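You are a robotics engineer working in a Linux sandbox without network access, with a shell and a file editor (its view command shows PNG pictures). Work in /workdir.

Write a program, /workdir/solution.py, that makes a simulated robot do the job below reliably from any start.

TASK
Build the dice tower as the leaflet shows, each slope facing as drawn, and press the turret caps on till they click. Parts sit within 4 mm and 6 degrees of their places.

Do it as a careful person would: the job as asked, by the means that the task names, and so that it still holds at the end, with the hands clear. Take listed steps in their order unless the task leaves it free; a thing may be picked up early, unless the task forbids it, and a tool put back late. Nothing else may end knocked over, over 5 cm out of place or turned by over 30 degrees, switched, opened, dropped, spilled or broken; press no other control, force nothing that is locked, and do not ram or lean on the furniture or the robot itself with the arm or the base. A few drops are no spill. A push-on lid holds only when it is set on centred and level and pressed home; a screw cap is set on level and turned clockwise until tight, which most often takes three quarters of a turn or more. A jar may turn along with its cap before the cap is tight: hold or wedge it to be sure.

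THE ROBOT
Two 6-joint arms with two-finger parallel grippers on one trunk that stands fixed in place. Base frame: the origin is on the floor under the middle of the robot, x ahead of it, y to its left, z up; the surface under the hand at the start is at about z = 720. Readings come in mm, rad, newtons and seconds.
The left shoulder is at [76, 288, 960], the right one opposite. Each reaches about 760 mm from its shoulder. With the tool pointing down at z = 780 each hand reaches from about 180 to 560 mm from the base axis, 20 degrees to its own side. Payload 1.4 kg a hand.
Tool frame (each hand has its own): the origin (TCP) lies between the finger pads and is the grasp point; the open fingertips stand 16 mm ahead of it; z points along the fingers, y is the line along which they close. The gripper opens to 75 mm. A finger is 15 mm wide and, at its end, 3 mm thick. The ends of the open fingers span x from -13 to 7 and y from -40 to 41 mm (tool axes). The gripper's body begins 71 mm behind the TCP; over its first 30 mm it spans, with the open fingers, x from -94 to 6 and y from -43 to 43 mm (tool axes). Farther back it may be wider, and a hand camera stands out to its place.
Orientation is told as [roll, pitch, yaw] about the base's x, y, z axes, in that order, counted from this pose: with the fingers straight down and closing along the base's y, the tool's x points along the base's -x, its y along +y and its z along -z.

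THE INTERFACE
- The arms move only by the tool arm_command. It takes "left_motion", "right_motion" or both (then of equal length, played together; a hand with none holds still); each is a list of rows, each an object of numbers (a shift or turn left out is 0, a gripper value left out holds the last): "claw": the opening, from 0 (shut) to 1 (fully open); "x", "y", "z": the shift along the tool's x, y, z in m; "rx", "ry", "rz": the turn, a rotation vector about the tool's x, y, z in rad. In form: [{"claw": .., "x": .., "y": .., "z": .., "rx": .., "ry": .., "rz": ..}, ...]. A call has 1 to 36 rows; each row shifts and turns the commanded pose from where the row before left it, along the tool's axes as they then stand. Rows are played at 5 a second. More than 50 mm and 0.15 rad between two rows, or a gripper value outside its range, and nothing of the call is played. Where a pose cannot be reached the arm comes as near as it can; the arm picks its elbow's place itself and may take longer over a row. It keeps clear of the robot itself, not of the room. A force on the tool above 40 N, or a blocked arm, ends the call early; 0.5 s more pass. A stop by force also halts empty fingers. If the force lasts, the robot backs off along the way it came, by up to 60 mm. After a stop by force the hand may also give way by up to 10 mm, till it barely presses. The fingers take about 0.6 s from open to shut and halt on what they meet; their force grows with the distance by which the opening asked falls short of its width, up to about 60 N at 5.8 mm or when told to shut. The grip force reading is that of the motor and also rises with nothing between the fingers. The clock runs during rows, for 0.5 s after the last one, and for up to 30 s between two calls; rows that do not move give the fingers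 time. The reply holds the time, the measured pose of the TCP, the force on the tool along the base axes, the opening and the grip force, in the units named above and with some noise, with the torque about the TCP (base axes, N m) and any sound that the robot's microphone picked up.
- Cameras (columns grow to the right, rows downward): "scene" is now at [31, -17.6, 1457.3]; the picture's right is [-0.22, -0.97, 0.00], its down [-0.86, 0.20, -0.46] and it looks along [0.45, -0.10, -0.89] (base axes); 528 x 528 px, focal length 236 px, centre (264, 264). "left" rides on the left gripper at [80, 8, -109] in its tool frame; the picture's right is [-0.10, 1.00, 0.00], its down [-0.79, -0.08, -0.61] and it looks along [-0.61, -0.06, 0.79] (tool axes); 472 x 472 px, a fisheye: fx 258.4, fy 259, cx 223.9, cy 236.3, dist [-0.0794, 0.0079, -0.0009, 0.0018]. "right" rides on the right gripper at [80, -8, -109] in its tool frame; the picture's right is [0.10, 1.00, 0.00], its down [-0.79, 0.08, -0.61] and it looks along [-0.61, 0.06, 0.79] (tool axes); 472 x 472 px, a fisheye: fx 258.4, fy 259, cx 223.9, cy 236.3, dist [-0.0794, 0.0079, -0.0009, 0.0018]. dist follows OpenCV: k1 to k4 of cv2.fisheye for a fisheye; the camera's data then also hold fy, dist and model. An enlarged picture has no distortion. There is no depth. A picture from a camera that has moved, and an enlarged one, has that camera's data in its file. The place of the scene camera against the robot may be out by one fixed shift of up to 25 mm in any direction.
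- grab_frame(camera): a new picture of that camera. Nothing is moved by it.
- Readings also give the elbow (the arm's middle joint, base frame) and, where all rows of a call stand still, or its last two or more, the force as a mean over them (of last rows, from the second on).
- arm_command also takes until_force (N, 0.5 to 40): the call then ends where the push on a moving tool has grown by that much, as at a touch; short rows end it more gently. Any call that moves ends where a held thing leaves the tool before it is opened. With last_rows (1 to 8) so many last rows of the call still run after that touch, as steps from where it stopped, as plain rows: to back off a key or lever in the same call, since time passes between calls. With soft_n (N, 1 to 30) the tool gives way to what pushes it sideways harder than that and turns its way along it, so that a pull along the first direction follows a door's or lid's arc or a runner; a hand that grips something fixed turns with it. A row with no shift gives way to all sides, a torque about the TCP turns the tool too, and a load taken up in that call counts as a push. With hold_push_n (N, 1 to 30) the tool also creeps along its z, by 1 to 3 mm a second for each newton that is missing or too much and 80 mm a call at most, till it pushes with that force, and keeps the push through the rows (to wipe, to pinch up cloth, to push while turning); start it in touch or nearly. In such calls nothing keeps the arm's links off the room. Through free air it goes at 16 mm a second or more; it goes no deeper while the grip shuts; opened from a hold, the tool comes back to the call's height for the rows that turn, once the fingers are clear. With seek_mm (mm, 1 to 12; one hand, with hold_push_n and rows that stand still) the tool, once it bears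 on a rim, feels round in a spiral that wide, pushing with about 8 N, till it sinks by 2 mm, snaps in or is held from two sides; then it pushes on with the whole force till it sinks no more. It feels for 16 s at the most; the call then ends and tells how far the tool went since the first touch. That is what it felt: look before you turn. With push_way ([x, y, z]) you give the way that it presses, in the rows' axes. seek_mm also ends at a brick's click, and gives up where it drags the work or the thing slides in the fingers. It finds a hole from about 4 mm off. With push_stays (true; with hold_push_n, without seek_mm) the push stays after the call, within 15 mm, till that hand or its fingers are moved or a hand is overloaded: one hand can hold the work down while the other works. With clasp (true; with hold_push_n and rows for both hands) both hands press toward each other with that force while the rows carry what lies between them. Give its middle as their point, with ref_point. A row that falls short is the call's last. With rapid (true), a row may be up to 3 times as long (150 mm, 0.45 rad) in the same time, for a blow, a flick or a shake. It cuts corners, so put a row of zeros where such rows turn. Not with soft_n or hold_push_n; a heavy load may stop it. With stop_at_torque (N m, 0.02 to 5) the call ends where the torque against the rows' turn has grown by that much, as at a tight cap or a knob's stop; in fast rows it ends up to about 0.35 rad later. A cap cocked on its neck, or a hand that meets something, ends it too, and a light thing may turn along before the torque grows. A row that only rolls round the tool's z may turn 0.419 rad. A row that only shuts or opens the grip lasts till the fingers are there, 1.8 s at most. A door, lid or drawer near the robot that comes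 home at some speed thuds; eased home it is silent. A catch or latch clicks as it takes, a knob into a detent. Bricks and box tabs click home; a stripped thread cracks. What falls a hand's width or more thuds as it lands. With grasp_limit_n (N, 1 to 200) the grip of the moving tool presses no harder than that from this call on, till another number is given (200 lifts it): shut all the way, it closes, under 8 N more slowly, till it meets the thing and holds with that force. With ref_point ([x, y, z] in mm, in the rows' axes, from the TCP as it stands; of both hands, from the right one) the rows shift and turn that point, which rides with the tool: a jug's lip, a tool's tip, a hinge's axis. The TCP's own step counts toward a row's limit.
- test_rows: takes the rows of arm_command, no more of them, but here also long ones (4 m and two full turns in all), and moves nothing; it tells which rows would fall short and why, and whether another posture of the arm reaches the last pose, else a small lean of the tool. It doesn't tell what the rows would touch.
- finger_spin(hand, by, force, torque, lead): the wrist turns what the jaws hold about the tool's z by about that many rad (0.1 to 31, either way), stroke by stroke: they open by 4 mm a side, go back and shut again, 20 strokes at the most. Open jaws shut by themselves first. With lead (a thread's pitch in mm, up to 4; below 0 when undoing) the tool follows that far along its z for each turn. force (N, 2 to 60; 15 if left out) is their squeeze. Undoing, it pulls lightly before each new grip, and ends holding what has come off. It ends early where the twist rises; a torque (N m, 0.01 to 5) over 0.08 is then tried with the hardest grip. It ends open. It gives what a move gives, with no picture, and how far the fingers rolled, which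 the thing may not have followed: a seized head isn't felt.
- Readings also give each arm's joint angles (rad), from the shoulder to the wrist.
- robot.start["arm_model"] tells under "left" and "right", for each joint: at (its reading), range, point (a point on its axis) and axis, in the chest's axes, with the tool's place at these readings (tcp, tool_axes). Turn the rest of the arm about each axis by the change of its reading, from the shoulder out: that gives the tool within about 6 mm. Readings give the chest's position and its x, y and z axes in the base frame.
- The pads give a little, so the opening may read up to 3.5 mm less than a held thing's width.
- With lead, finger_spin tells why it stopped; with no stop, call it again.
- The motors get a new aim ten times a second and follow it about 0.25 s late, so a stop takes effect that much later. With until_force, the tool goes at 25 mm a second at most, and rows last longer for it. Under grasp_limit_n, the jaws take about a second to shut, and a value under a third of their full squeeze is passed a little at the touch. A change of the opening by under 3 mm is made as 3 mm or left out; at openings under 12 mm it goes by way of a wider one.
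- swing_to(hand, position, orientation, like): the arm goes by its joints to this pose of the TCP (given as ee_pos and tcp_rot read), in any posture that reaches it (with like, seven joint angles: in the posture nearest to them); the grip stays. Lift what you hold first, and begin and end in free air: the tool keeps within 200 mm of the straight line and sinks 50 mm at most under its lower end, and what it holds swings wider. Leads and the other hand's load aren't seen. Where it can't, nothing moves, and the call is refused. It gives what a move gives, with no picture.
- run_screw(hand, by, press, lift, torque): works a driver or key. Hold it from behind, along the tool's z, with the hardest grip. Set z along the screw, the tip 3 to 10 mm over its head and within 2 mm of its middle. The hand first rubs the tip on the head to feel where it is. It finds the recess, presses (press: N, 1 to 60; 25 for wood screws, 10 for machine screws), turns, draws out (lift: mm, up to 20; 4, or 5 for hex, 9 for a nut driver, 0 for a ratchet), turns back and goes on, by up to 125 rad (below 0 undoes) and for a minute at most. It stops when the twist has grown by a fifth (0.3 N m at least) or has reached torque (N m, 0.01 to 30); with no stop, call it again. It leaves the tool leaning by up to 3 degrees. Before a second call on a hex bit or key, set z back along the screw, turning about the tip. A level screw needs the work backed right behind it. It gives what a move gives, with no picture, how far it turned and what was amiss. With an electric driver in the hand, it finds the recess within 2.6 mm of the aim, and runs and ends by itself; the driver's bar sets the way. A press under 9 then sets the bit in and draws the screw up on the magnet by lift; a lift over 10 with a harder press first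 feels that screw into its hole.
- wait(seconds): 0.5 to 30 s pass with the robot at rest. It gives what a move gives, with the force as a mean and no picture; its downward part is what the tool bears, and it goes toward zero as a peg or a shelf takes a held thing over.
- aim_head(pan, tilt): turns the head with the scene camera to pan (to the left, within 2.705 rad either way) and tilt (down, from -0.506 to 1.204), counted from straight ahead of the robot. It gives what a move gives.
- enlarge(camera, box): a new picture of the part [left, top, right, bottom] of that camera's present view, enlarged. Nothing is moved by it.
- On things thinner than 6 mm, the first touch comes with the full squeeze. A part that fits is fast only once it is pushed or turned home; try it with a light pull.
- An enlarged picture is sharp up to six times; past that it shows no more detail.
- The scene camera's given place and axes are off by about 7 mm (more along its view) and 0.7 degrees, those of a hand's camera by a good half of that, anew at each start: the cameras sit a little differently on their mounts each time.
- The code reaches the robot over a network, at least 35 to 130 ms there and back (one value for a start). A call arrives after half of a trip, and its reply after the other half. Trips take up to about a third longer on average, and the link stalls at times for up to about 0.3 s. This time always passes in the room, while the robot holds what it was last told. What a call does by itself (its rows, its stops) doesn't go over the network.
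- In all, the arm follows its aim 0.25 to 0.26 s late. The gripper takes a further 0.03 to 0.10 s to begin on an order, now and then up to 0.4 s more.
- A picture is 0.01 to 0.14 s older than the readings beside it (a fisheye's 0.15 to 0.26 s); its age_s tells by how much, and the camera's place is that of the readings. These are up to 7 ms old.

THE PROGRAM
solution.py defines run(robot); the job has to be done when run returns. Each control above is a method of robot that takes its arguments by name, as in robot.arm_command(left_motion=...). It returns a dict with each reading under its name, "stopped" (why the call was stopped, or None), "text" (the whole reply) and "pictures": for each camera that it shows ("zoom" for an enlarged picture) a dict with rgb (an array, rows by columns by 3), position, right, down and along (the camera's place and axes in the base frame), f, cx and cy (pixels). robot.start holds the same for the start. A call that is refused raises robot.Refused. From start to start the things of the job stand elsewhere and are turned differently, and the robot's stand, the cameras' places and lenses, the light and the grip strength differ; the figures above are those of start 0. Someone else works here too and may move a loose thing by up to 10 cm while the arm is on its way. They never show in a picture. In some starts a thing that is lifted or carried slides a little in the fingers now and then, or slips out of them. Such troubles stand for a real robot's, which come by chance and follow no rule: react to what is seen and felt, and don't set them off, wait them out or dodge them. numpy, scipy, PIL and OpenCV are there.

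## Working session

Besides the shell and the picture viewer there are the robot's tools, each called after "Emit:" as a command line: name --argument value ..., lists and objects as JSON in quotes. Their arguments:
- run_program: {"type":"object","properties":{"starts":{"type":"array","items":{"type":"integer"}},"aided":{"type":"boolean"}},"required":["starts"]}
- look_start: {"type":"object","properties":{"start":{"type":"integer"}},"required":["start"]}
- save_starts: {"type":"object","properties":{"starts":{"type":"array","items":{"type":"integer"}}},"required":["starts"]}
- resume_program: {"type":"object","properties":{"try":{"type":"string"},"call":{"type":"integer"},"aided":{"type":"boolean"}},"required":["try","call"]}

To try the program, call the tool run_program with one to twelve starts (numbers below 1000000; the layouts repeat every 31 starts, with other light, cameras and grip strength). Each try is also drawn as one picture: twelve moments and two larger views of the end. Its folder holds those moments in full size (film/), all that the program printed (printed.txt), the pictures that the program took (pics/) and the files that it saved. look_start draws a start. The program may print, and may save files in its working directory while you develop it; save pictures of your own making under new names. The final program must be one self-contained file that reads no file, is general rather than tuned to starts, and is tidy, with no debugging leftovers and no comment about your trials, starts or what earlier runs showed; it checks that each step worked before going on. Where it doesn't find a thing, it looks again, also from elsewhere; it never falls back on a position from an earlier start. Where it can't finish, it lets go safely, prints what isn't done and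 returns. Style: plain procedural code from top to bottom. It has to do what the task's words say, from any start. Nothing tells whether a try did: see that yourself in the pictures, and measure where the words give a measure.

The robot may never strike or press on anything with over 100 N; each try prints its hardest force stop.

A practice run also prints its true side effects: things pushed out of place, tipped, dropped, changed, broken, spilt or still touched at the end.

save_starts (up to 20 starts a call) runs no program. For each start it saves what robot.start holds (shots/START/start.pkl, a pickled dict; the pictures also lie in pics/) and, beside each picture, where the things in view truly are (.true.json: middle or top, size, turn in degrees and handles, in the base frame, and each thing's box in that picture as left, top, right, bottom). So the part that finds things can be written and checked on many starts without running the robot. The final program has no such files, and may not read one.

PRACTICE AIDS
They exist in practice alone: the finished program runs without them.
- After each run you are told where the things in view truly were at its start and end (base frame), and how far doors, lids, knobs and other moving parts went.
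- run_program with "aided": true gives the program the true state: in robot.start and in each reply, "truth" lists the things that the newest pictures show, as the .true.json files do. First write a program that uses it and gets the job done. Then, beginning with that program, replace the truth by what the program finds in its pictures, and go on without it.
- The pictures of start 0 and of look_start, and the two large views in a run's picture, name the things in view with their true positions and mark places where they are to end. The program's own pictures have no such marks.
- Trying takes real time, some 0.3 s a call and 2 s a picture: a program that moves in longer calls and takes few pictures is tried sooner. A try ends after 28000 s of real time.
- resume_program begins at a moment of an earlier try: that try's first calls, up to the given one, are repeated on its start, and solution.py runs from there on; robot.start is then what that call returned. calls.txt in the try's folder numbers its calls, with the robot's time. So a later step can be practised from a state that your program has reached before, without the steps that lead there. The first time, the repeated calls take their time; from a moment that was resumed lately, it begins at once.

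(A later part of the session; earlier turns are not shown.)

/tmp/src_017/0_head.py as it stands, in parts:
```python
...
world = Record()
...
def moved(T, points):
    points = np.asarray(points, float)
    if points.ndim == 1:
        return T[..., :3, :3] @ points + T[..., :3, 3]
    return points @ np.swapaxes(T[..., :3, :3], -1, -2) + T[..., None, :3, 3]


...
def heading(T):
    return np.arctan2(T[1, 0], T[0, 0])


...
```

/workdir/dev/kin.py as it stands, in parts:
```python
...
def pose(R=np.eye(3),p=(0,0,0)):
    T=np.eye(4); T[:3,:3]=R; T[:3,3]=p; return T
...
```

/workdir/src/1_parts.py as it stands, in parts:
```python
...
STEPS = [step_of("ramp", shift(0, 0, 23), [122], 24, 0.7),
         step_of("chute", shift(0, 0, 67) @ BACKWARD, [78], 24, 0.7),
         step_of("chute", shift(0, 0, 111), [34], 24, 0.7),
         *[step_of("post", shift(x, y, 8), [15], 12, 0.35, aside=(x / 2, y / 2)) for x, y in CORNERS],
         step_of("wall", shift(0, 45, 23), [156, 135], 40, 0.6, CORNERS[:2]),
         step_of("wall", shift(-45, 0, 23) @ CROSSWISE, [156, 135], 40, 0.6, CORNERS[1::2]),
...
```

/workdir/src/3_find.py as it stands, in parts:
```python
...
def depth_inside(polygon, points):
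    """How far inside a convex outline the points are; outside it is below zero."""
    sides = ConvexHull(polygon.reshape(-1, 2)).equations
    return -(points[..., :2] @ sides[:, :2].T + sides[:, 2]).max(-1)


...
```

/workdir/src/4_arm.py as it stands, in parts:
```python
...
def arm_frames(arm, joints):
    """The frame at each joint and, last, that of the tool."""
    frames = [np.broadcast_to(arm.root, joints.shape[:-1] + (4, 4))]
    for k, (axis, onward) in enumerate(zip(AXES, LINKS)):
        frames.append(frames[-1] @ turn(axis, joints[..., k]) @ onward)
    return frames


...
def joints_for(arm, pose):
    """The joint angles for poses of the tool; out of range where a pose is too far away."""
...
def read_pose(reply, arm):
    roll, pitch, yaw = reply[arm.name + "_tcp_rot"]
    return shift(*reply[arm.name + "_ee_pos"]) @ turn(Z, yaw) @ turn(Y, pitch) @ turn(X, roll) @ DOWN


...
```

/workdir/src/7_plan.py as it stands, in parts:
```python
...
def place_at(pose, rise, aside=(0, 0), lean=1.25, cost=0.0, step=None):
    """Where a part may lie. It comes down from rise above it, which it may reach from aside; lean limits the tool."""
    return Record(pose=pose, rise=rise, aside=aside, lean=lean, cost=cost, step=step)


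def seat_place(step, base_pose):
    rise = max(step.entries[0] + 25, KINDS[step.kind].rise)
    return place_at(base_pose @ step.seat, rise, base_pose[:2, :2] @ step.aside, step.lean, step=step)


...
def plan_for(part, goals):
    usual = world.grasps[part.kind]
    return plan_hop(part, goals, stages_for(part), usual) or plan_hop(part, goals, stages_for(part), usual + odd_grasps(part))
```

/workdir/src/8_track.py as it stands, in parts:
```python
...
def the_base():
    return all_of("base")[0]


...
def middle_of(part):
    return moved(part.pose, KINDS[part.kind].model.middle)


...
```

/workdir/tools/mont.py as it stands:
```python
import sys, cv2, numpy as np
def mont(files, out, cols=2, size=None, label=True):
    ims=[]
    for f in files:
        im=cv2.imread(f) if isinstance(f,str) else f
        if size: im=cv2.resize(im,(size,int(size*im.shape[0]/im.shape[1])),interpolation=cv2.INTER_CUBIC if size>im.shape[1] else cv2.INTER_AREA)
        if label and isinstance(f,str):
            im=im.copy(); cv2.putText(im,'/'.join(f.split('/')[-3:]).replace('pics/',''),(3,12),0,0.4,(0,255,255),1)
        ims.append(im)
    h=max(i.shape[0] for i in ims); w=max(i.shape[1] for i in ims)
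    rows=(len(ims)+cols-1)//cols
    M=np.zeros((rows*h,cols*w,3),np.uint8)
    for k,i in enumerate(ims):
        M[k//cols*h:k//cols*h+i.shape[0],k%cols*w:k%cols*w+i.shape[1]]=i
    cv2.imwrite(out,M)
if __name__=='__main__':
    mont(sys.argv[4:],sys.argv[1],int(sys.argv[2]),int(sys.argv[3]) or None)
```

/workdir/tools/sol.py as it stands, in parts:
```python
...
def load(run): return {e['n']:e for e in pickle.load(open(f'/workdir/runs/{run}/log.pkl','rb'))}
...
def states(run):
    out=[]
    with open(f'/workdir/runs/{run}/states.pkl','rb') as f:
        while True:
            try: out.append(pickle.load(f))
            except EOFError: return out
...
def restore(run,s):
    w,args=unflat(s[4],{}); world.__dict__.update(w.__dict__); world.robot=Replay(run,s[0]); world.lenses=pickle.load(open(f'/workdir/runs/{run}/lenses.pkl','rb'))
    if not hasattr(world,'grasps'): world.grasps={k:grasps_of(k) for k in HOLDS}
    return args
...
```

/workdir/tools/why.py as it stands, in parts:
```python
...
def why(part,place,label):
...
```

```bash
cd /workdir && cat tools/why.py tools/sol.py tools/tail.py tools/dry2.py tools/show tools/build.py; ls runs/021_start18; nproc
```

```text
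from dry2 import *
import dry2
def why(part,place,label):
    G=world.grasps[part.kind]; things=[t for t in world.things if t is not part]
    for arm in world.arms:
        c=grasp_costs(arm,part.kind,place,G); T=tool_poses(part.kind,place,G); ok=np.argwhere(np.isfinite(c)); out=[]
        for s,g in sorted(ok.tolist(),key=lambda i:c[tuple(i)])[:150]:
            r=room_at(arm,part.kind,G[g],T[s,g],place.rise,G[g].width+5,things)
            worst=min(things,key=lambda t:room_at(arm,part.kind,G[g],T[s,g],place.rise,G[g].width+5,[t])).kind if r<1.2 and r!=-1 and len(out)<10 else ''
            out.append('%.0f:%.1f%s'%(np.degrees(np.arccos(np.clip(-T[s,g][2,2],-1,1))),r,worst))
        print(label,arm.name,len(ok),' '.join(out[:10]),'| free',sum(float(''.join(ch for ch in o.split(':')[1] if ch in '-.0123456789'))>=1.2 for o in out))
if __name__=='__main__':
  for st in eval(sys.argv[1]):
    prepare(st); dry2.LOG=[]
    try: until(17)
    except Trouble:
        step=open_steps()[0]
        for part in all_of(step.kind):
            if not part.step:
                print(st,part.kind,middle_of(part),part.pose[:3,2],'board depth',[depth_inside(b,middle_of(part)).round() for b in world.boards])
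                why(part,place_at(part.pose,part.rise),' from')
        why(part,seat_place(step,the_base().pose),' seat')
import os; os.environ['OPENBLAS_NUM_THREADS']='1'
import glob,pickle,time,sys,json
for _f in sorted(glob.glob('/workdir/src/[0-9]*.py')): exec(compile(open(_f).read(),_f,'exec'))
from mont import mont
np.set_printoptions(linewidth=200,suppress=True,precision=2)
def load(run): return {e['n']:e for e in pickle.load(open(f'/workdir/runs/{run}/log.pkl','rb'))}
def pic(e): return list(e['r']['pictures'].values())[0]
def draw(v,bodies,screens=(),scale=1,crop=None,im=None):
    if im is None: im=cv2.resize(np.ascontiguousarray(v.rgb[:,:,::-1]),None,fx=scale,fy=scale,interpolation=cv2.INTER_CUBIC)
    U=[]
    for b in bodies:
        i=seen_edges(v,b,[*bodies,*screens])
        if not len(i): continue
        u,n,_,_=trace(v,b,i); d,s=nearest_edge(v,u,n,2); U.append(u)
        for p,dd,ss in zip((u+.5)*scale-.5,d,s):
            cv2.circle(im,(int(round(p[0]*8)),int(round(p[1]*8))),5,(0,255,0) if abs(dd)<0.9 and ss>0.03 else (255,0,255),-1,cv2.LINE_AA,3)
    if crop and U:
        U=np.vstack(U)*scale; lo=np.maximum(U.min(0)-crop,0).astype(int); hi=(U.max(0)+crop).astype(int); im=im[lo[1]:hi[1],lo[0]:hi[0]]
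    return im
NAMES={'dice tower base':'base','dice ramp':'ramp','dice chute':'chute','corner post':'post','wall panel':'wall','window panel':'window','gate panel':'gate','tower crown':'crown','end fence':'fence','turret cap':'cap'}
def true_pose(t):
    k=NAMES[t['name']]; return k,shift(*t['centre'])@turn(Z,np.radians(t['yaw']))@shift(*-KINDS[k].model.middle)
def mosaic(L):
    T=[pic(e) for e in L.values() if e['tag']=='tile']; lo=np.min([(-t['cx'],-t['cy']) for t in T],0); hi=np.max([(528-t['cx'],528-t['cy']) for t in T],0)
    im=np.zeros((int(hi[1]-lo[1])+1,int(hi[0]-lo[0])+1,3),np.uint8)
    for t in T:
        M=np.array([[1,0,-t['cx']-lo[0]],[0,1,-t['cy']-lo[1]]]); cv2.warpAffine(t['rgb'],M,im.shape[1::-1],im,cv2.INTER_CUBIC,cv2.BORDER_TRANSPARENT)
    return {**T[0],'rgb':im,'cx':-lo[0],'cy':-lo[1]}
def load_world(st):
    d=pickle.load(open(f'/workdir/shots/world{st}.pkl','rb')); world.__dict__.update(d); world.things=[new_thing(t.kind,t.pose) for t in d['things']]+[new_thing(k,shift(0,0,720)) for k in ('mast','trunk')]
    world.arms=[new_arm('left',1),new_arm('right',-1)]; world.dice=np.random.default_rng(0); world.mirages=[]; world.clicks=0
    for a in world.arms: a.reading=np.array([0.9*a.side,0.3,1.4,1.3,0,0]); a.mount=shift(80,8*a.side,-109)
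    if not hasattr(world,'grasps'): world.grasps={k:grasps_of(k) for k in HOLDS}
def unflat(x, seen):
    if x[0] == 'R':
        if x[2] not in seen: seen[x[2]] = Record(); seen[x[2]].__dict__.update({k: unflat(v, seen) for k, v in x[1].items()})
        return seen[x[2]]
    if x[0] in 'LT': return (list if x[0] == 'L' else tuple)(unflat(v, seen) for v in x[1])
    return x[1]
def states(run):
    out=[]
    with open(f'/workdir/runs/{run}/states.pkl','rb') as f:
        while True:
            try: out.append(pickle.load(f))
            except EOFError: return out
class Replay:
    def __init__(s,run,n): s.run=run; s.n=n
    def enlarge(s,**k):
        s.n+=1; return {'pictures':{'zoom':saved_pic(s.run,s.n)}}
def saved_pic(run,n):
    calls=[int(l.split()[0]) for l in open(f'/workdir/runs/{run}/calls.txt') if 'enlarge' in l]
    files=sorted(glob.glob(f'/workdir/runs/{run}/pics/*_zoom.png'),key=lambda f:int(os.path.basename(f).split('_')[0]))
    p=files[calls.index(n)-len(calls)][:-4]; c=json.load(open(p+'.json')); c['rgb']=cv2.imread(p+'.png')[:,:,::-1].copy(); return c
def restore(run,s):
    w,args=unflat(s[4],{}); world.__dict__.update(w.__dict__); world.robot=Replay(run,s[0]); world.lenses=pickle.load(open(f'/workdir/runs/{run}/lenses.pkl','rb'))
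    if not hasattr(world,'grasps'): world.grasps={k:grasps_of(k) for k in HOLDS}
    return args
def state_at(run,n,name): return [s for s in states(run) if s[0]==n and s[2]==name][-1]
import builtins
LAST=Record(fit=None)
_fit0=fit
def fit(views,bodies,screens=(),*a,**k):
    _fit0(views,bodies,screens,*a,**k); LAST.fit=(views,bodies,screens); LAST.all=getattr(LAST,'all',[])[-30:]+[LAST.fit]
def overlays(f=None,scale=1.5):
    views,bodies,screens=f or LAST.fit; return [draw(v,bodies,screens,scale) for v in views]
import pickle, time, traceback, os
OPT = dict(m.split('=') for m in MODE if '=' in m)
D = Record(n=0, t=0.0, depth=0, trace=open('trace.txt', 'w', buffering=1), states={}, last=None, t0=time.time(), readings=[])
def say(*a): D.trace.write('%4d %6.1f %s%s\n' % (D.n, D.t, ' ' * D.depth, ' '.join(str(x) for x in a)))
def fmt(v, k=1): return '[' + ' '.join('%.*f' % (k, x) for x in np.ravel(v)) + ']'
class Logged:
    def __init__(self, robot): self.robot = robot; self.start = robot.start; self.Refused = robot.Refused
    def __getattr__(self, name):
        def call(**kw):
            r = getattr(self.robot, name)(**kw); D.n += 1
            if 'time' in r:
                D.t = r['time']; D.last = r
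                D.readings.append((D.n, name, {k: v for k, v in r.items() if k not in ('pictures', 'text', 'truth')}, [a.aim for a in getattr(world, 'arms', [])]))
                odd = {k: v for k, v in r.items() if not k.startswith(('left', 'right', 'chest', 'head', 'time', 'text', 'pictures', 'truth', 'stops')) and v is not None}
                odd.update({i: l for i, l in enumerate(r['text'].split('\n')) if not l.startswith(('left_', 'right_', 'chest', 'head', 'time')) and 'joints allow' not in l and 'so far' not in l and l.strip() and l not in getattr(D, 'told', ())})
                D.told = getattr(D, 'told', set()) | {l for l in odd.values() if isinstance(l, str) and not any(w in l for w in ('click', 'thud', 'sound', 'stop'))}
                if odd: say('!!', str(odd)[:200])
            if r.get('truth'): D.truth = r['truth']; D.readings.append((D.n, 'truth', D.truth, None))
            return r
        return call
def state(*extra):
    return pickle.dumps((D.n, {k: v for k, v in world.__dict__.items() if k not in ('robot', 'lenses', 'grasps')}, extra))
def flat(x):
    if isinstance(x, Record): return ('R', {k: flat(v) for k, v in x.__dict__.items()}, id(x))
    if isinstance(x, (list, tuple)): return ('L' if isinstance(x, list) else 'T', [flat(v) for v in x])
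    return ('V', x)
def unflat(x, seen):
    if x[0] == 'R':
        if x[2] not in seen: seen[x[2]] = Record(); seen[x[2]].__dict__.update({k: unflat(v, seen) for k, v in x[1].items()})
        return seen[x[2]]
    if x[0] in 'LT': return (list if x[0] == 'L' else tuple)(unflat(v, seen) for v in x[1])
    return x[1]
def snap(name, args):
    w = Record(**{k: v for k, v in world.__dict__.items() if k not in ('robot', 'lenses', 'grasps')})
    with open('states.pkl', 'ab') as f: pickle.dump((D.n, D.t, name, getattr(D, 'step', -1), flat([w, list(args)])), f)
def brief(x):
    if isinstance(x, Record):
        if hasattr(x, 'side'): return x.name
        if hasattr(x, 'failures'): return '%s@%s' % (x.kind, fmt([*x.pose[:3, 3], np.degrees(heading(x.pose)), np.degrees(np.arccos(min(x.pose[2, 2], 1)))], 0))
        if hasattr(x, 'entries'): return 'step%d' % [i for i, s in enumerate(STEPS) if s.kind == x.kind and np.allclose(s.seat, x.seat)][0]
        if hasattr(x, 'aside'): return 'place%s' % fmt([*x.pose[:3, 3], np.degrees(heading(x.pose))], 0)
        if hasattr(x, 'width'): return 'grasp%s' % fmt([*moved(x.pose, (0, 0, PAD)), x.width], 0)
        return ''
    if isinstance(x, np.ndarray) and x.shape == (4, 4): return 'T%s' % fmt([*x[:3, 3], np.degrees(np.arccos(np.clip(-x[2, 2], -1, 1)))], 0)
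    if isinstance(x, (float, np.floating)): return '%.2f' % x
    if isinstance(x, (bool, np.bool_, int, str)): return str(x)
    if isinstance(x, tuple): return ' '.join(brief(v) for v in x)
    return ''
def hook(name, before=True, after=None, keep=False):
    inner = globals()[name]
    def outer(*a, **k):
        if name == 'do_step': D.step = STEPS.index(open_steps()[0])
        if keep: snap(name, a)
        if before: say(name, brief(a), D.step if name == 'do_step' else '')
        D.depth += 1; t0 = time.process_time(); n0 = D.n; p0 = [x.pose.copy() for x in a if hasattr(x, 'failures')]
        try: r = inner(*a, **k)
        except (Trouble, Replan, ValueError) as e:
            if not hasattr(e, 'told'): e.told = True; say('RAISE', name, repr(e), traceback.format_exc() if isinstance(e, ValueError) else '')
            raise
        finally: D.depth -= 1
        told = after and after(r, a, Record(cpu=time.process_time() - t0, calls=D.n - n0, p0=p0))
        if told not in (None, ''): say('=', name, told)
        return r
    globals()[name] = outer
def change(a, b): s = to_step(inverse(a) @ b); return fmt(b[:3, 3] - a[:3, 3]) + fmt(np.degrees(a[:3, :3] @ s[3:]))
for name in ('take', 'set_down', 'build_in', 'survey', 'back_off', 'hunt', 'look_closely', 'put_back', 'check_seat', 'find_tower', 'let_go', 'post_watch', 'hover_at', 'first_survey'): hook(name, keep=name in ('survey', 'post_watch', 'hunt', 'look_closely', 'drag', 'check_seat'))
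hook('do_step', keep=True)
hook('plan_hop', False, lambda r, a, i: 'None ' + brief(a[0]) if r is None else brief(r) + ' q' + fmt(joints_for(r[0], r[2]), 2) + fmt(joints_for(r[0], r[4]), 2) + ' cpu %.1f' % i.cpu, True)
hook('line_up', False, lambda r, a, i: '%.2f in %d' % (r, i.calls))
hook('lower_to', True, lambda r, a, i: '%s h %.1f' % (r, height_over(a[1], a[0].held)))
hook('push_on', False, lambda r, a, i: fmt(a[1]) + ' z %.1f F' % hand_pose(a[0])[2, 3] + fmt(D.last[a[0].name + '_contact_force']) + (' h %.1f' % height_over(open_steps()[0], a[0].held) if a[0].held else ''))
hook('enter', False, lambda r, a, i: '%s h %.1f' % (r, height_over(a[1], a[0].held)))
_jiggle = jiggle
def jiggle(arm, step, down, aside):
    c = KINDS[step.kind].model.corners; h = height_over(step, arm.held); _jiggle(arm, step, down, aside)
    say('= jiggle', down, aside, 'h %.1f -> %.1f top %.1f' % (h, height_over(step, arm.held), height_over(step, arm.held, c[c[:, 2] == 0])), 'off', fmt((inverse(entry_pose(step, arm.held, 0)) @ arm.held.pose)[:2, 3]))
hook('set_fingers', False, lambda r, a, i: '%.1f -> %.1f' % (a[1], a[0].gap))
hook('route', False, lambda r, a, i: '%s %d cpu %.1f' % (a[0].name, len(r), i.cpu))
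hook('sight_base', False, lambda r, a, i: bool(r))
hook('calibrate_arms', False, lambda r, a, i: ' '.join(fmt(x.offsets * 1e3, 0) for x in world.arms))
hook('search_table', False, lambda r, a, i: ' '.join(brief(t) for t in loose_parts()) + ' cpu %.1f' % i.cpu)
_identify, _fit, _follow = identify, fit, follow
def identify(*a, **k):
    r = _identify(*a, **k); D.q = getattr(D, 'q', [])[-1:] + [r[1]]; return r
def fit(views, bodies, *a, **k):
    _fit(views, bodies, *a, **k); D.fit = ' '.join('%.0f/%d' % (b.agree * 100, b.count) for b in bodies)
def follow(arm, path, *a, **k):
    r = _follow(arm, path, *a, **k)
    if OPT.get('moves'): say('.', arm.name, len(path), 'miss', fmt(hand_pose(arm)[:3, 3] - tool_pose(arm, np.array(path[-1]))[:3, 3]), fmt((joints_now(arm) - path[-1]) * 1e3, 0))
    return r
NAMES = {'dice tower base':'base','dice ramp':'ramp','dice chute':'chute','corner post':'post','wall panel':'wall','window panel':'window','gate panel':'gate','tower crown':'crown','end fence':'fence','turret cap':'cap'}
def vs_truth(part):
    c = [np.array(t['centre']) for t in getattr(D, 'truth', []) if NAMES.get(t.get('name')) == part.kind and 'centre' in t]
    return ' vs truth ' + fmt(min((middle_of(part) - x for x in c), key=length)) if c else ''
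hook('look_at_part', False, lambda r, a, i: '%s q %.2f %s tilt %.1f' % (r, D.q[-1], change(i.p0[0], a[1].pose), np.degrees(np.arccos(min(a[1].pose[2, 2], 1)))) + vs_truth(a[1]), True)
hook('find_in_fingers', False, lambda r, a, i: '%s q %.2f grip %s' % (r, D.q[-1], fmt(to_step(a[0].grip) * (1, 1, 1, 57.3, 57.3, 57.3))) + vs_truth(a[0].held), True)
hook('note_if_seated', False, lambda r, a, i: '%s %s' % (r, D.fit) if r or D.depth > 1 else '')
hook('look_at_work', False, lambda r, a, i: '%s d %s in base %s cpu %.1f' % (D.fit, change(i.p0[0], a[1].pose), fmt(to_step(inverse(the_base().pose) @ a[1].pose) * (1, 1, 1, 57.3, 57.3, 57.3)), i.cpu) + vs_truth(a[1]), True)
_run, _open_steps, _persist, _set_up, _get_bearings = run, open_steps, persist, set_up, get_bearings
D.order = eval('list(%s)' % OPT.get('steps', 'range(17)'))
def open_steps():
    left = _open_steps(); return [STEPS[k] for k in D.order if STEPS[k] in left]
def persist():
    try: _persist()
    except Trouble as e:
        if not OPT.get('skip') or open_steps()[0].kind not in ('fence', 'cap', *PANELS): raise
        print('skipping', e); D.order.remove(STEPS.index(open_steps()[0]))
        for arm in world.arms: withdraw(arm)
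def resumed(robot):
    folder, n = OPT['resume'].split(':'); folder = '/workdir/runs/' + folder
    world.lenses = pickle.load(open(folder + '/lenses.pkl', 'rb')); world.grasps = {kind: grasps_of(kind) for kind in HOLDS}; world.robot = robot
    with open(folder + '/states.pkl', 'rb') as f:
        while True:
            s = pickle.load(f)
            if s[0] == int(n) and s[2] == 'do_step': break
    world.__dict__.update(unflat(s[4], {})[0].__dict__); D.n, D.t = s[0], s[1]
    for part in built_in(): part.step = min(STEPS, key=lambda k: (k.kind != part.kind, length(k.seat[:3, 3] - part.seat[:3, 3])))
def set_up(robot):
    (resumed if 'resume' in OPT else _set_up)(robot); pickle.dump(world.lenses, open('lenses.pkl', 'wb'))
def get_bearings():
    if 'resume' not in OPT: _get_bearings()
#EXTRA
def run(robot):
    try: _run(Logged(robot))
    except Exception: print(traceback.format_exc()[-700:]); say(traceback.format_exc())
    finally:
        pickle.dump(D.readings, open('readings.pkl', 'wb')); print('calls', D.n, 'sim', D.t, 'real %.0f cpu %.0f' % (time.time() - D.t0, time.process_time()))
from sol import *
def fake_hop(parts,goals):
    for part in parts:
        t0=time.process_time(); plan=plan_for(part,goals)
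        if plan: break
    else: LOG.append('NONE:'+part.kind); raise Trouble
    arm,g,a,place,b=plan
    LOG.append('%s%s%s%.0f/%.0f'%(part.kind[:2],arm.name[0].upper(),'' if place in goals else '*',np.degrees(np.arccos(min(-a[2,2],1))),np.degrees(np.arccos(min(-b[2,2],1))))+('(%.0fs)'%(time.process_time()-t0) if time.process_time()-t0>3 else ''))
    part.racked=False; set_pose(part,b@inverse(inverse(part.pose)@a))
    if place.step: note_if_seated(part,place.step)
    return place in goals
import sol; sol.hop=fake_hop
def prepare(st):
    if st>=10:
        run='017_start%d'%st; restore(run,[s for s in states(run) if s[2]=='do_step'][0]); world.things.append(new_thing('trunk',shift(0,0,720)))
    else: load_world(st)
    for t in world.things: t.racked=t.kind in ('post','fence',*PANELS)
def until(k):
    for _ in range(80):
        if len(built_in())>=k: break
        do_step()
if __name__=='__main__':
    for st in eval(sys.argv[1]):
        prepare(st); LOG=[]
        try: until(int(sys.argv[2]))
        except Trouble as e: LOG.append('FAIL')
        print(st,'site',world.site[:2,3],'%.2f'%heading(world.site),' '.join(LOG),flush=True)
#!/bin/bash
# show RUN a b [width]
awk -v a=$2 -v b=$3 '$1>=a && $1<=b' /workdir/runs/$1/trace.txt | grep -v '^ *[0-9]* *[0-9.]* *\. ' | grep -v "joints allow" | grep -v "stops so far" | grep -v "= route" | sed 's/  */ /g; s/ cpu [0-9.]*//' | cut -c1-${4:-200}
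import glob,sys
def source(): return ''.join(open(f).read() for f in sorted(glob.glob('/workdir/src/[0-9]*.py')))
if __name__=='__main__':
    s=source()
    if len(sys.argv)>1: s+='\n\nMODE=%r\n'%sys.argv[1:]+open('/workdir/tools/tail.py').read().replace('#EXTRA',''.join(open('/workdir/tools/%s.py'%a[6:]).read() for a in sys.argv if a.startswith('extra=')))
    open('/workdir/solution.py','w').write(s); print(s.count('\n'),'lines')
calls.txt
film
film.png
lenses.pkl
pics
printed.txt
readings.pkl
solution.py
states.pkl
trace.txt
2
```

```bash
cd /workdir && (timeout 550 python3 tools/dry2.py '[0,1,2,3,4,5,6,7,8,9]' 17 > /tmp/dry_a.txt 2>&1 &) ; tools/show 021_start0 850 870 220; echo; tools/show 021_start3 290 305 220; echo; tools/show 021_start3 1080 1090 220
```

```text
 850 1703.8 = find_in_fingers True q 0.72 grip [5.9 -0.4 15.3 162.6 0.3 -76.3] vs truth [-64.5 -227.1 -110.4]
 852 1708.0 = line_up 1.28 in 1
 853 1710.2 let_go left 55 
 855 1713.4 = set_fingers 29.7 -> 30.2
 857 1715.6 = look_at_part True q 0.81 [1.7 -3.1 -0.4][1.8 1.2 -0.0] tilt 0.6 vs truth [-60.2 -235.2 -163.9]
 857 1715.6 do_step 14
 857 1715.6 = plan_hop right grasp[-0 0 11 22] T[273 -251 739 0] place[393 -125 888 -13] T[393 -125 907 1] q[0.34 0.43 2.44 0.27 0.00 -0.57][0.36 0.41 1.62 1.12 -0.01 1.63]
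 857 1715.6 RAISE route Trouble('no free way for the left arm') 
 857 1715.6 back_off left 
 858 1739.4 = set_fingers 38.2 -> 38.2
 866 1754.2 back_off right 
 867 1755.8 = set_fingers 38.8 -> 38.8
 867 1755.8 survey 

 290 627.2 check_seat right post@[419 -34 729 -13 1] step3 
 293 627.2 = look_at_work 90/1532 90/478 88/909 87/523 88/1580 d [0.4 0.8 -0.5][0.0 -0.3 -0.1] in base [45.1 44.7 8.0 -0.4 -0.0 -0.2] vs truth [9.1 -6.1 1.3]
 293 627.2 = note_if_seated True 88/1581
 293 627.2 do_step 4
 293 627.2 = plan_hop right grasp[0 0 120 18] T[246 -314 856 10] place[331 -13 729 -13] T[331 -16 857 11] q[-0.08 -0.21 2.51 0.67 0.01 0.04][0.82 0.53 1.62 0.82 -0.10 -0.52]
 294 636.9 take right post@[247 -314 728 -7 0] grasp[0 0 120 18] T[246 -314 856 10] 
 295 638.5 = set_fingers 38.0 -> 38.3
 297 643.6 = look_at_part True q 0.86 [-3.9 -1.6 0.7][-0.2 0.7 -0.1] tilt 0.7 vs truth [1.4 -5.3 1.2]
 297 643.6 = line_up 2.46 in 0
 298 646.1 !! {17: "right hand out of reach, approached as far as the arm can: row 7 (row 7: the arm would meet the robot's body; short by 11.0 mm and 0.017 rad)"}
 299 647.0 RAISE take Trouble('the right arm did not get there (out of reach)') 
 299 647.0 back_off left 
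 299 647.0 back_off right 
 300 648.6 = set_fingers 46.3 -> 46.2
 302 652.3 survey 

1080 2084.7 = line_up 0.61 in 1
1081 2086.3 = set_fingers 0.0 -> 20.8
1083 2088.9 = find_in_fingers True q 0.85 grip [3.6 0.2 19.4 -166.3 -44.6 30.7] vs truth [156.5 336.3 -105.3]
1083 2088.9 build_in left place[309 -105 888 -13] T[306 -103 908 20] 
1085 2096.8 = find_in_fingers True q 0.81 grip [3.3 0.1 19.5 -166.3 -44.4 28.2] vs truth [-79.3 14.3 56.4]
1085 2096.8 post_watch left step15 
1086 2101.5 !! {17: "right hand out of reach, approached as far as the arm can: row 14 (row 14: the arm would meet the robot's body; short by 6.0 mm and 0.017 rad)"}
1087 2102.3 RAISE post_watch Trouble('the right arm did not get there (out of reach)') 
1087 2102.3 back_off left 
1088 2102.3 = find_in_fingers True q 0.79 grip [3.3 0.1 19.6 -166.3 -44.4 28.3] vs truth [-79.3 14.2 56.4]
1088 2102.3 back_off right 
1089 2104.2 = set_fingers 38.0 -> 38.0
1089 2104.2 survey 
```

```bash
cd /workdir && grep -n "RAISE\|thud" runs/021_start18/trace.txt | cut -c1-200 | head -20; cat runs/021_start18/printed.txt | tail -20
```

```text
111: 143  323.9   RAISE take Replan() 
119: 147  341.8   RAISE take Replan() 
127: 152  365.8   RAISE take Replan() 
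134: 156  383.8   RAISE take Replan() 
142: 160  401.7   RAISE take Replan() 
150: 166  429.1   RAISE take Replan() 
157: 170  446.7   RAISE take Replan() 
165: 174  464.2   RAISE take Replan() 
173: 179  487.6   RAISE take Replan() 
181: 184  510.9   RAISE take Replan() 
189: 189  536.4   RAISE take Replan() 
196: 193  553.8   RAISE take Replan() 
719: 930 1872.0   RAISE take Replan() 
727: 935 1896.2   RAISE take Trouble('the cap is not where it was') 
740: 954 1946.1   RAISE look_closely Trouble('the cap is not where it seemed to be') 
751: 966 1972.0  RAISE do_step Replan() 
899:1140 2315.8   RAISE set_down Trouble('the left arm did not get there (stopped in row 7 (left hand): the held thing left the tool; the commanded pose is now the measured one)') 
909:1150 2334.1  RAISE do_step Replan() 
924:1161 2357.5   RAISE set_down Trouble('the left arm did not get there (stopped in row 17 (left hand): the held thing left the tool; the commanded pose is now the measured one)') 
934:1171 2374.5  RAISE do_step Replan() 
Trying again: the cap is not where it was.
Trying again: the cap is not where it seemed to be.
Trying again: the left arm did not get there (stopped in row 7 (left hand): the held thing left the tool; the commanded pose is now the measured one).
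Trying again: the left arm did not get there (stopped in row 17 (left hand): the held thing left the tool; the commanded pose is now the measured one).
Trying again: the left arm did not get there (stopped in row 7 (left hand): the held thing left the tool; the commanded pose is now the measured one).
Trying again: no way to take the cap.
Trying again: no way to take the cap.
Trying again: no way to take the cap.
Trying again: no way to take the cap.
Trying again: no way to take the cap.
Stopped: no way to take the cap.
Not built in: cap, fence.
calls 1242 sim 2481.6 real 4596 cpu 427
```

```bash
cd /workdir && tools/show 021_start18 135 170 200 | head -40; echo ...; tools/show 021_start18 1120 1205 200
```

```text
 135 303.8 check_seat left ramp@[345 -112 744 -12 0] step0 
 138 303.8 = look_at_work 93/1735 94/1002 d [0.3 -0.0 0.6][-0.3 -0.1 0.3] in base [-0.5 0.6 23.2 0.0 -0.2 0.3] vs truth [4.3 1.6 1.7]
 138 303.8 = note_if_seated True 94/1004
 138 303.8 do_step 1
 138 303.8 = plan_hop left grasp[0 -24 28 66] T[302 29 754 30] place[346 -112 789 168] T[351 -86 824 21] q[-0.96 0.70 1.83 0.73 -0.50 -1.82][-0.90 0.82 1.28 0.80 0.28 0.85]
 139 312.4 take left chute@[323 52 723 -43 10] grasp[0 -24 28 66] T[302 29 754 30] 
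 140 313.8 = set_fingers 75.0 -> 74.9
 143 323.9 = look_at_part True q 0.78 [-3.3 2.2 2.0][-19.6 -23.0 177.0] tilt 9.8 vs truth [0.7 6.5 -0.1]
 143 323.9 RAISE take Replan() 
 143 323.9 do_step 1
 143 323.9 = plan_hop right grasp[0 24 28 66] T[300 33 757 10] place[346 -112 789 168] T[341 -134 825 1] q[0.94 0.79 1.64 0.55 0.01 0.11][0.63 0.48 1.87 0.80 0.01 -0.73]
 144 332.9 take right chute@[320 54 725 137 10] grasp[0 24 28 66] T[300 33 757 10] 
 145 334.7 = set_fingers 75.0 -> 74.9
 147 341.8 = look_at_part True q 0.72 [-3.8 -5.2 43.8][-131.6 122.3 1.4] tilt 170.0 vs truth [1.8 7.0 0.3]
 147 341.8 RAISE take Replan() 
 147 341.8 do_step 1
 147 341.8 = plan_hop left grasp[0 24 28 66] T[338 73 752 30] place[372 428 749 16] T[378 407 778 50] q[-0.56 0.69 1.87 0.69 0.51 1.78][0.75 1.00 1.64 1.00 0.75 -0.90]
 148 354.3 take left chute@[316 49 769 137 170] grasp[0 24 28 66] T[338 73 752 30] 
 149 355.7 = set_fingers 75.0 -> 74.9
 152 365.8 = look_at_part True q 0.78 [1.0 1.7 -44.8][-120.8 -129.7 -30.1] tilt 9.3 vs truth [-2.1 3.3 -1.1]
 152 365.8 RAISE take Replan() 
 152 365.8 do_step 1
 152 365.8 = plan_hop left grasp[0 24 28 66] T[327 61 762 39] place[346 -112 789 168] T[342 -131 824 31] q[-0.93 0.70 1.85 0.74 -0.67 -1.80][-0.92 0.84 1.29 0.65 0.40 0.78]
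 152 365.8 take left chute@[317 51 724 -43 9] grasp[0 24 28 66] T[327 61 762 39] 
 153 369.9 = set_fingers 75.0 -> 74.9
 156 383.8 = look_at_part True q 0.85 [1.4 2.7 1.2][-19.0 -23.0 177.3] tilt 9.8 vs truth [-0.8 5.7 0.0]
 156 383.8 RAISE take Replan() 
 156 383.8 do_step 1
 156 383.8 = plan_hop right grasp[0 24 28 66] T[299 32 757 10] place[346 -112 789 168] T[341 -134 825 1] q[0.94 0.78 1.65 0.54 0.01 0.12][0.63 0.48 1.87 0.80 0.01 -0.73]
 157 392.1 take right chute@[319 54 725 137 10] grasp[0 24 28 66] T[299 32 757 10] 
 158 393.6 = set_fingers 75.0 -> 74.9
 160 401.7 = look_at_part True q 0.72 [-2.4 -4.3 43.4][-131.6 122.6 1.5] tilt 170.0 vs truth [1.7 7.2 0.1]
 160 401.7 RAISE take Replan() 
 160 401.7 do_step 1
 160 401.7 = plan_hop left grasp[0 24 28 66] T[338 73 752 30] place[291 393 749 -179] T[290 415 778 50] q[-0.56 0.69 1.87 0.69 0.51 1.78][-0.17 0.68 2.44 0.25 -0.85 1.28]
 162 417.4 take left chute@[316 49 769 137 170] grasp[0 24 28 66] T[338 73 752 30] 
 163 418.8 = set_fingers 75.0 -> 74.9
 166 429.1 = look_at_part True q 0.79 [1.7 1.5 -44.5][-120.8 -130.1 -29.9] tilt 9.2 vs truth [-1.5 3.3 -1.0]
 166 429.1 RAISE take Replan() 
 166 429.1 do_step 1
...
1120 2276.3 = set_fingers 30.4 -> 30.7
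1121 2278.7 check_seat right cap@[377 -170 886 -103 2] step14 
1124 2278.7 = look_at_work 89/465 96/98 98/260 63/27 89/365 0/0 0/0 97/30 34/41 79/1759 86/435 80/59 0/0 91/232 93/107 90/222 d [0.1 2.8 2.3][0.5 -0.3 -0.0] in base [45.4 -44.8 169.0 -1.1 -1.0 -89.6] 
1124 2278.7 = note_if_seated True 89/221
1124 2278.7 do_step 15
1124 2278.7 = plan_hop left grasp[-2 0 10 22] T[613 271 738 50] place[359 110 728 -24] T[362 116 745 40] q[0.02 0.95 1.68 -0.31 0.33 0.29][-0.15 0.92 1.83 0.61 0.67 -1.23]
1125 2290.4 take left cap@[628 264 731 -23 90] grasp[-2 0 10 22] T[613 271 738 50] 
1126 2292.2 = set_fingers 42.0 -> 42.0
1128 2296.9 = look_at_part True q 0.99 [-2.4 3.1 -1.9][-0.5 -1.1 -0.2] tilt 91.2 vs truth [218.3 356.3 -175.2]
1128 2296.9 = line_up 2.30 in 0
1130 2299.7 = look_at_part True q 0.86 [-0.6 -0.0 -0.2][0.5 1.1 -0.3] tilt 90.0 vs truth [217.8 356.3 -175.1]
1135 2307.9 = line_up 1.22 in 5
1136 2309.5 = set_fingers 0.0 -> 19.9
1138 2312.2 = find_in_fingers True q 0.89 grip [-5.1 0.2 17.4 -0.1 140.8 0.3] vs truth [217.5 356.4 -121.3]
1138 2312.2 set_down left place[359 110 728 -24] T[362 116 745 40] 
1139 2315.0 !! {'stopped': 'stopped in row 7 (left hand): the held thing left the tool; the commanded pose is now the measured one', 'stopped in row 7 (left hand)': 'the held thing left the tool; the 
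1140 2315.8 RAISE set_down Trouble('the left arm did not get there (stopped in row 7 (left hand): the held thing left the tool; the commanded pose is now the measured one)') 
1140 2315.8 back_off left 
1140 2315.8 back_off right 
1141 2317.4 = set_fingers 38.7 -> 38.9
1141 2317.4 survey 
1148 2323.1 = search_table fence@[388 -382 728 82 0] cap@[577 224 731 119 90]
1148 2323.1 do_step 15
1148 2323.1 look_closely cap@[577 224 731 119 90] 
1150 2334.1 RAISE do_step Replan() 
1150 2334.1 do_step 15
1150 2334.1 = plan_hop left grasp[-2 0 10 22] T[564 240 738 50] place[326 119 728 -71] T[331 125 745 40] q[0.06 0.94 1.62 0.07 0.74 0.88][-0.19 0.98 1.72 0.84 0.59 -0.92]
1150 2334.1 take left cap@[572 226 731 121 90] grasp[-2 0 10 22] T[564 240 738 50] 
1151 2340.3 = set_fingers 42.0 -> 42.2
1153 2342.9 = look_at_part True q 0.99 [2.1 0.2 -1.9][-0.9 -0.5 -0.2] tilt 91.0 vs truth [173.6 322.3 -175.2]
1153 2342.9 = line_up 2.47 in 0
1155 2345.8 = look_at_part True q 0.90 [-0.6 1.7 -0.3][1.5 0.9 0.1] tilt 89.3 vs truth [173.0 324.0 -175.1]
1156 2347.6 = line_up 0.84 in 1
1157 2349.2 = set_fingers 0.0 -> 20.6
1159 2351.8 = find_in_fingers True q 0.80 grip [-6.0 0.4 19.1 0.2 141.7 -0.5] vs truth [174.6 323.1 -120.2]
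1159 2351.8 set_down left place[326 119 728 -71] T[331 125 745 40] 
1160 2356.7 !! {'stopped': 'stopped in row 17 (left hand): the held thing left the tool; the commanded pose is now the measured one', 'stopped in row 17 (left hand)': 'the held thing left the tool; th
1161 2357.5 RAISE set_down Trouble('the left arm did not get there (stopped in row 17 (left hand): the held thing left the tool; the commanded pose is now the measured one)') 
1161 2357.5 back_off left 
1161 2357.5 back_off right 
1162 2359.1 = set_fingers 46.9 -> 46.8
1162 2359.1 survey 
1169 2364.5 = search_table fence@[388 -382 728 82 0] cap@[377 144 739 -104 89]
1169 2364.5 do_step 15
1169 2364.5 look_closely cap@[377 144 739 -104 89] 
1171 2374.5 RAISE do_step Replan() 
1171 2374.5 do_step 15
1171 2374.5 = plan_hop left grasp[-2 0 10 22] T[376 160 746 45] place[345 98 728 163] T[347 106 744 45] q[0.01 0.95 1.84 0.62 0.75 -1.18][-0.34 0.65 2.10 0.35 0.78 1.51]
1171 2374.5 take left cap@[372 144 739 74 90] grasp[-2 0 10 22] T[376 160 746 45] 
1172 2380.3 = set_fingers 42.0 -> 42.5
1174 2387.0 = look_at_part True q 0.78 [-0.3 0.4 -0.4][0.5 -0.1 0.7] tilt 89.5 vs truth [-17.8 242.6 -165.3]
1174 2387.0 = line_up 1.30 in 0
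1176 2389.8 = look_at_part True q 0.73 [0.2 -0.3 -1.7][0.2 -0.0 -0.6] tilt 89.4 vs truth [-17.4 242.3 -167.0]
1188 2409.4 = line_up 8.41 in 12
1189 2411.0 = set_fingers 0.0 -> 19.2
1191 2413.6 = find_in_fingers True q 0.79 grip [-0.3 1.2 24.0 165.0 1.4 -66.2] vs truth [-13.5 241.7 -110.7]
1191 2413.6 RAISE take Replan() 
1191 2413.6 do_step 15
1191 2413.6 = plan_hop left grasp[11 1 11 19] T[380 160 810 45] place[412 46 720 -131] T[399 57 737 44] q[0.01 0.77 1.84 0.80 0.75 -1.18][-0.58 0.65 2.30 -0.56 0.13 0.08]
1191 2413.6 set_down left place[412 46 720 -131] T[399 57 737 44] 
1193 2426.2 = find_in_fingers True q 0.75 grip [-0.6 1.2 24.8 164.3 1.7 -66.5] vs truth [29.0 124.8 -108.1]
1196 2431.8 = line_up 0.28 in 2
1197 2433.9 !! {'stopped': 'stopped in row 7 (left hand): the held thing left the tool; the commanded pose is now the measured one', 'stopped in row 7 (left hand)': 'the held thing left the tool; the 
1198 2434.7 RAISE set_down Trouble('the left arm did not get there (stopped in row 7 (left hand): the held thing left the tool; the commanded pose is now the measured one)') 
1198 2434.7 back_off left 
1199 2436.5 back_off right 
1200 2438.1 = set_fingers 54.8 -> 54.7
1200 2438.1 survey 
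```

```bash
cd /workdir && for f in runs/0{14,15,16,17,18,19,20,21}_start*/trace.txt; do [ -f $f ] || continue; awk -v f=$f '/= plan_hop/{p=$0} /find_in_fingers/{g=$0} /set_fingers 0.0/{s=$NF} /RAISE.*left the tool/{split(p,a," "); print f, $1, $2, $4, $(NF-16), $(NF-15); print "    ", substr(p,24,110); print "    ", s, substr(g,1,100)}' $f; done | sed 's/  */ /g; s#runs/##; s#/trace.txt##'; echo; for f in runs/0{14,15,16,17,18,19,20,21}_start*/trace.txt; do grep -c "set_fingers 0.0" $f; done | paste -sd+ | bc; cat /tmp/dry_a.txt
```

```text
016_start2 114 247.8 take 8 (left
 left grasp[-20 0 26 58] T[455 346 753 30] place[385 -111 745 -13] T[361 -106 778 30] q[0.23 0.79 1.68 0.76 0.
 57.3 
016_start3 201 441.5 set_down 11 (left
 left grasp[0 0 26 58] T[266 347 762 10] place[559 216 720 -86] T[559 218 754 10] q[0.45 0.43 2.36 0.49 0.11 -
 57.4 
016_start3 262 554.3 build_in 8 (right
 right grasp[0 0 130 18] T[257 -247 867 12] place[438 -33 728 -13] T[437 -35 865 20] q[0.30 -0.19 2.44 0.80 -0
 17.5 
016_start4 77 182.4 take 7 (left
 left grasp[80 57 20 10] T[443 -99 748 20] place[578 401 720 110] T[496 459 748 20] q[-0.98 1.33 0.72 1.03 -0.
 9.8 
016_start4 129 277.8 set_down 6 (right
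 right grasp[80 57 20 10] T[461 -66 748 0] place[380 -70 720 -13] T[471 -32 748 0] q[0.44 0.94 1.39 0.80 -0.00
 10.0 
016_start4 183 380.5 take 9 (right
 right grasp[20 0 26 58] T[249 42 754 0] place[381 -70 743 -13] T[401 -75 777 0] q[1.12 0.85 1.55 0.74 0.00 -0
 57.2 
016_start5 827 1540.3 take 7 (right
 right grasp[0 52 20 12] T[370 -135 907 10] place[382 -86 876 -13] T[370 -137 903 10] q[0.46 0.34 1.70 0.97 0.
 11.1 
016_start8 136 286.1 take 9 (left
 left grasp[80 57 20 10] T[418 -100 747 30] place[380 -150 720 -13] T[467 -111 747 30] q[-0.89 1.03 1.26 0.43 
 9.8 
020_start18 70 157.2 set_down 7 (right
 right grasp[80 -57 20 10] T[521 -81 748 10] place[400 -110 720 -13] T[467 -183 748 10] q[0.58 1.06 1.22 0.81 
 9.8 68 154.5 = find_in_fingers True q 0.82 grip [74.1 56.9 43.5 0.0 169.5 0.3]
021_start12 123 320.5 build_in 9 (left
 left grasp[0 24 28 66] T[467 397 765 31] place[359 -73 745 -13] T[365 -45 779 40] q[0.18 0.59 2.04 0.00 -0.18
 65.4 121 316.0 = find_in_fingers True q 0.84 grip [-1.1 0.6 43.8 -105.1 -104.2 38.4] vs truth [-12.7 
021_start18 1140 2315.8 set_down 7 (left
 left grasp[-2 0 10 22] T[613 271 738 50] place[359 110 728 -24] T[362 116 745 40] q[0.02 0.95 1.68 -0.31 0.33
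 19.9 1138 2312.2 = find_in_fingers True q 0.89 grip [-5.1 0.2 17.4 -0.1 140.8 0.3] vs truth [217.5 356.
021_start18 1161 2357.5 set_down 17 (left
 left grasp[-2 0 10 22] T[564 240 738 50] place[326 119 728 -71] T[331 125 745 40] q[0.06 0.94 1.62 0.07 0.74 
 20.6 1159 2351.8 = find_in_fingers True q 0.80 grip [-6.0 0.4 19.1 0.2 141.7 -0.5] vs truth [174.6 323.
021_start18 1198 2434.7 set_down 7 (left
 left grasp[11 1 11 19] T[380 160 810 45] place[412 46 720 -131] T[399 57 737 44] q[0.01 0.77 1.84 0.80 0.75 -
 19.2 1193 2426.2 = find_in_fingers True q 0.75 grip [-0.6 1.2 24.8 164.3 1.7 -66.5] vs truth [29.0 124.
021_start2 234 496.4 build_in 8 (left
 left grasp[0 0 26 58] T[694 243 751 50] place[383 -110 832 -13] T[377 -108 863 50] q[-0.04 1.18 1.12 -0.00 0.
 57.5 232 492.1 = find_in_fingers True q 0.74 grip [13.5 0.5 22.8 -0.6 -128.7 1.4] vs truth [-8.2 9.5 
021_start5 771 1480.4 take 7 (left
 left grasp[-2 0 8 22] T[420 354 750 0] place[375 189 739 56] T[380 196 750 0] q[0.08 0.77 1.73 0.64 0.00 0.62
 20.2 735 1413.5 = find_in_fingers True q 0.77 grip [3.5 -0.6 19.6 -116.4 -116.3 20.2] vs truth [-26.4 
021_start5 1020 2000.0 line_up 5 (left
 left grasp[-2 0 10 22] T[352 481 739 40] place[510 125 720 17] T[502 127 735 50] q[0.86 1.19 1.29 1.19 0.48 -
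 20.2 1016 1993.6 = find_in_fingers True q 0.79 grip [6.1 -0.5 16.5 -163.6 0.0 75.0] vs truth [186.5 136
021_start8 520 976.5 build_in 13 (right
 right grasp[0 0 118 4] T[534 -400 854 20] place[374 -192 743 -13] T[372 -192 868 20] q[-0.21 0.75 1.30 0.75 -
 3.2 518 971.8 = find_in_fingers True q 0.78 grip [43.3 -0.5 118.2 -0.6 -159.3 -0.5] vs truth [10.0 -
bash: bc: command not found
grep: runs/015_start*/trace.txt: No such file or directory
```

```bash
cd /workdir && cat /tmp/dry_a.txt; cat > /tmp/w18.py <<'E'
import sys; sys.path.insert(0,'/workdir/tools')
from why import *
run='021_start18'
s=[s for s in states(run) if s[2]=='plan_hop'][-1]
a=restore(run,s); part=a[0]
print(part.pose, middle_of(part), [depth_inside(b,middle_of(part)).round() for b in world.boards])
for t in world.things:
    if not t.step: print(t.kind, t.pose[:3,3].round(), round(np.degrees(heading(t.pose))))
why(part,place_at(part.pose,part.rise),' from')
print(plan_for(part,[seat_place(STEPS[15],the_base().pose)]) is not None)
for run,n in (('021_start3',298),('021_start3',1086)):
    R=pickle.load(open(f'/workdir/runs/{run}/readings.pkl','rb'))
    r=[x for x in R if x[0]==n and x[1]!='truth'][0][2]
    arm=world.arms[1]; P=read_pose(r,arm); q=joints_for(arm,P); F=arm_frames(arm,q)
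    print(q, 'cam',moved(P,(92,-9,-125)),'back',moved(P,(-94,0,-86)),'wrist',F[4][:3,3],F[5][:3,3],'tcp',P[:3,3])
E
python3 /tmp/w18.py
```

```text
0 site [360. -70.] -0.22 chL0/0 caR46/40 baL40/40 raL40/40 chL19/20 chL20/20 poR20/20 poR10/10 poR0/0 poR40/40 waR30/30 waR30/30 wiR30/30 gaR30/30 crL25/30 caL*29/5(6s) caL*10/10 caL*40/50(4s) caR15/15(4s) caL*40/50(4s) caR5/5(5s) caL*0/0(3s) caR15/15(3s) caL*40/50(4s) caR0/0(4s) feR20/20
[[  0.25  -0.85   0.45 647.92]
 [ -0.42  -0.52  -0.75 -81.51]
 [  0.87   0.    -0.49 735.99]
 [  0.     0.     0.     1.  ]] [654.85 -92.93 728.53] [np.float64(-246.0), np.float64(-165.0)]
mast [  0.   0. 720.] 0
trunk [  0.   0. 720.] 0
base [ 344. -112.  719.] -13
rack [ 318. -416.  720.] -8
leaflet [670. -76. 720.] 4
fence [ 388. -382.  728.] 82
cap [648. -82. 736.] -59
 from left 0  | free 0
 from right 2 51:-2.0leaflet 51:-6.7leaflet | free 0
False
[-0.04 -0.26  2.45  0.76  0.05  0.06] cam [ 133.52 -305.35  982.59] back [ 323.25 -318.63  978.  ] wrist [ 260.11 -308.83 1047.74] [ 260.11 -308.83 1047.74] tcp [ 246.7 -313.2  876.3]
[-0.51 -0.52  2.27  1.27 -0.95 -0.51] cam [  96.39 -331.66 1032.68] back [ 270.07 -326.95 1110.2 ] wrist [ 190.43 -373.52 1131.1 ] [ 190.43 -373.52 1131.1 ] tcp [ 230.1 -254.8 1013.1]
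```

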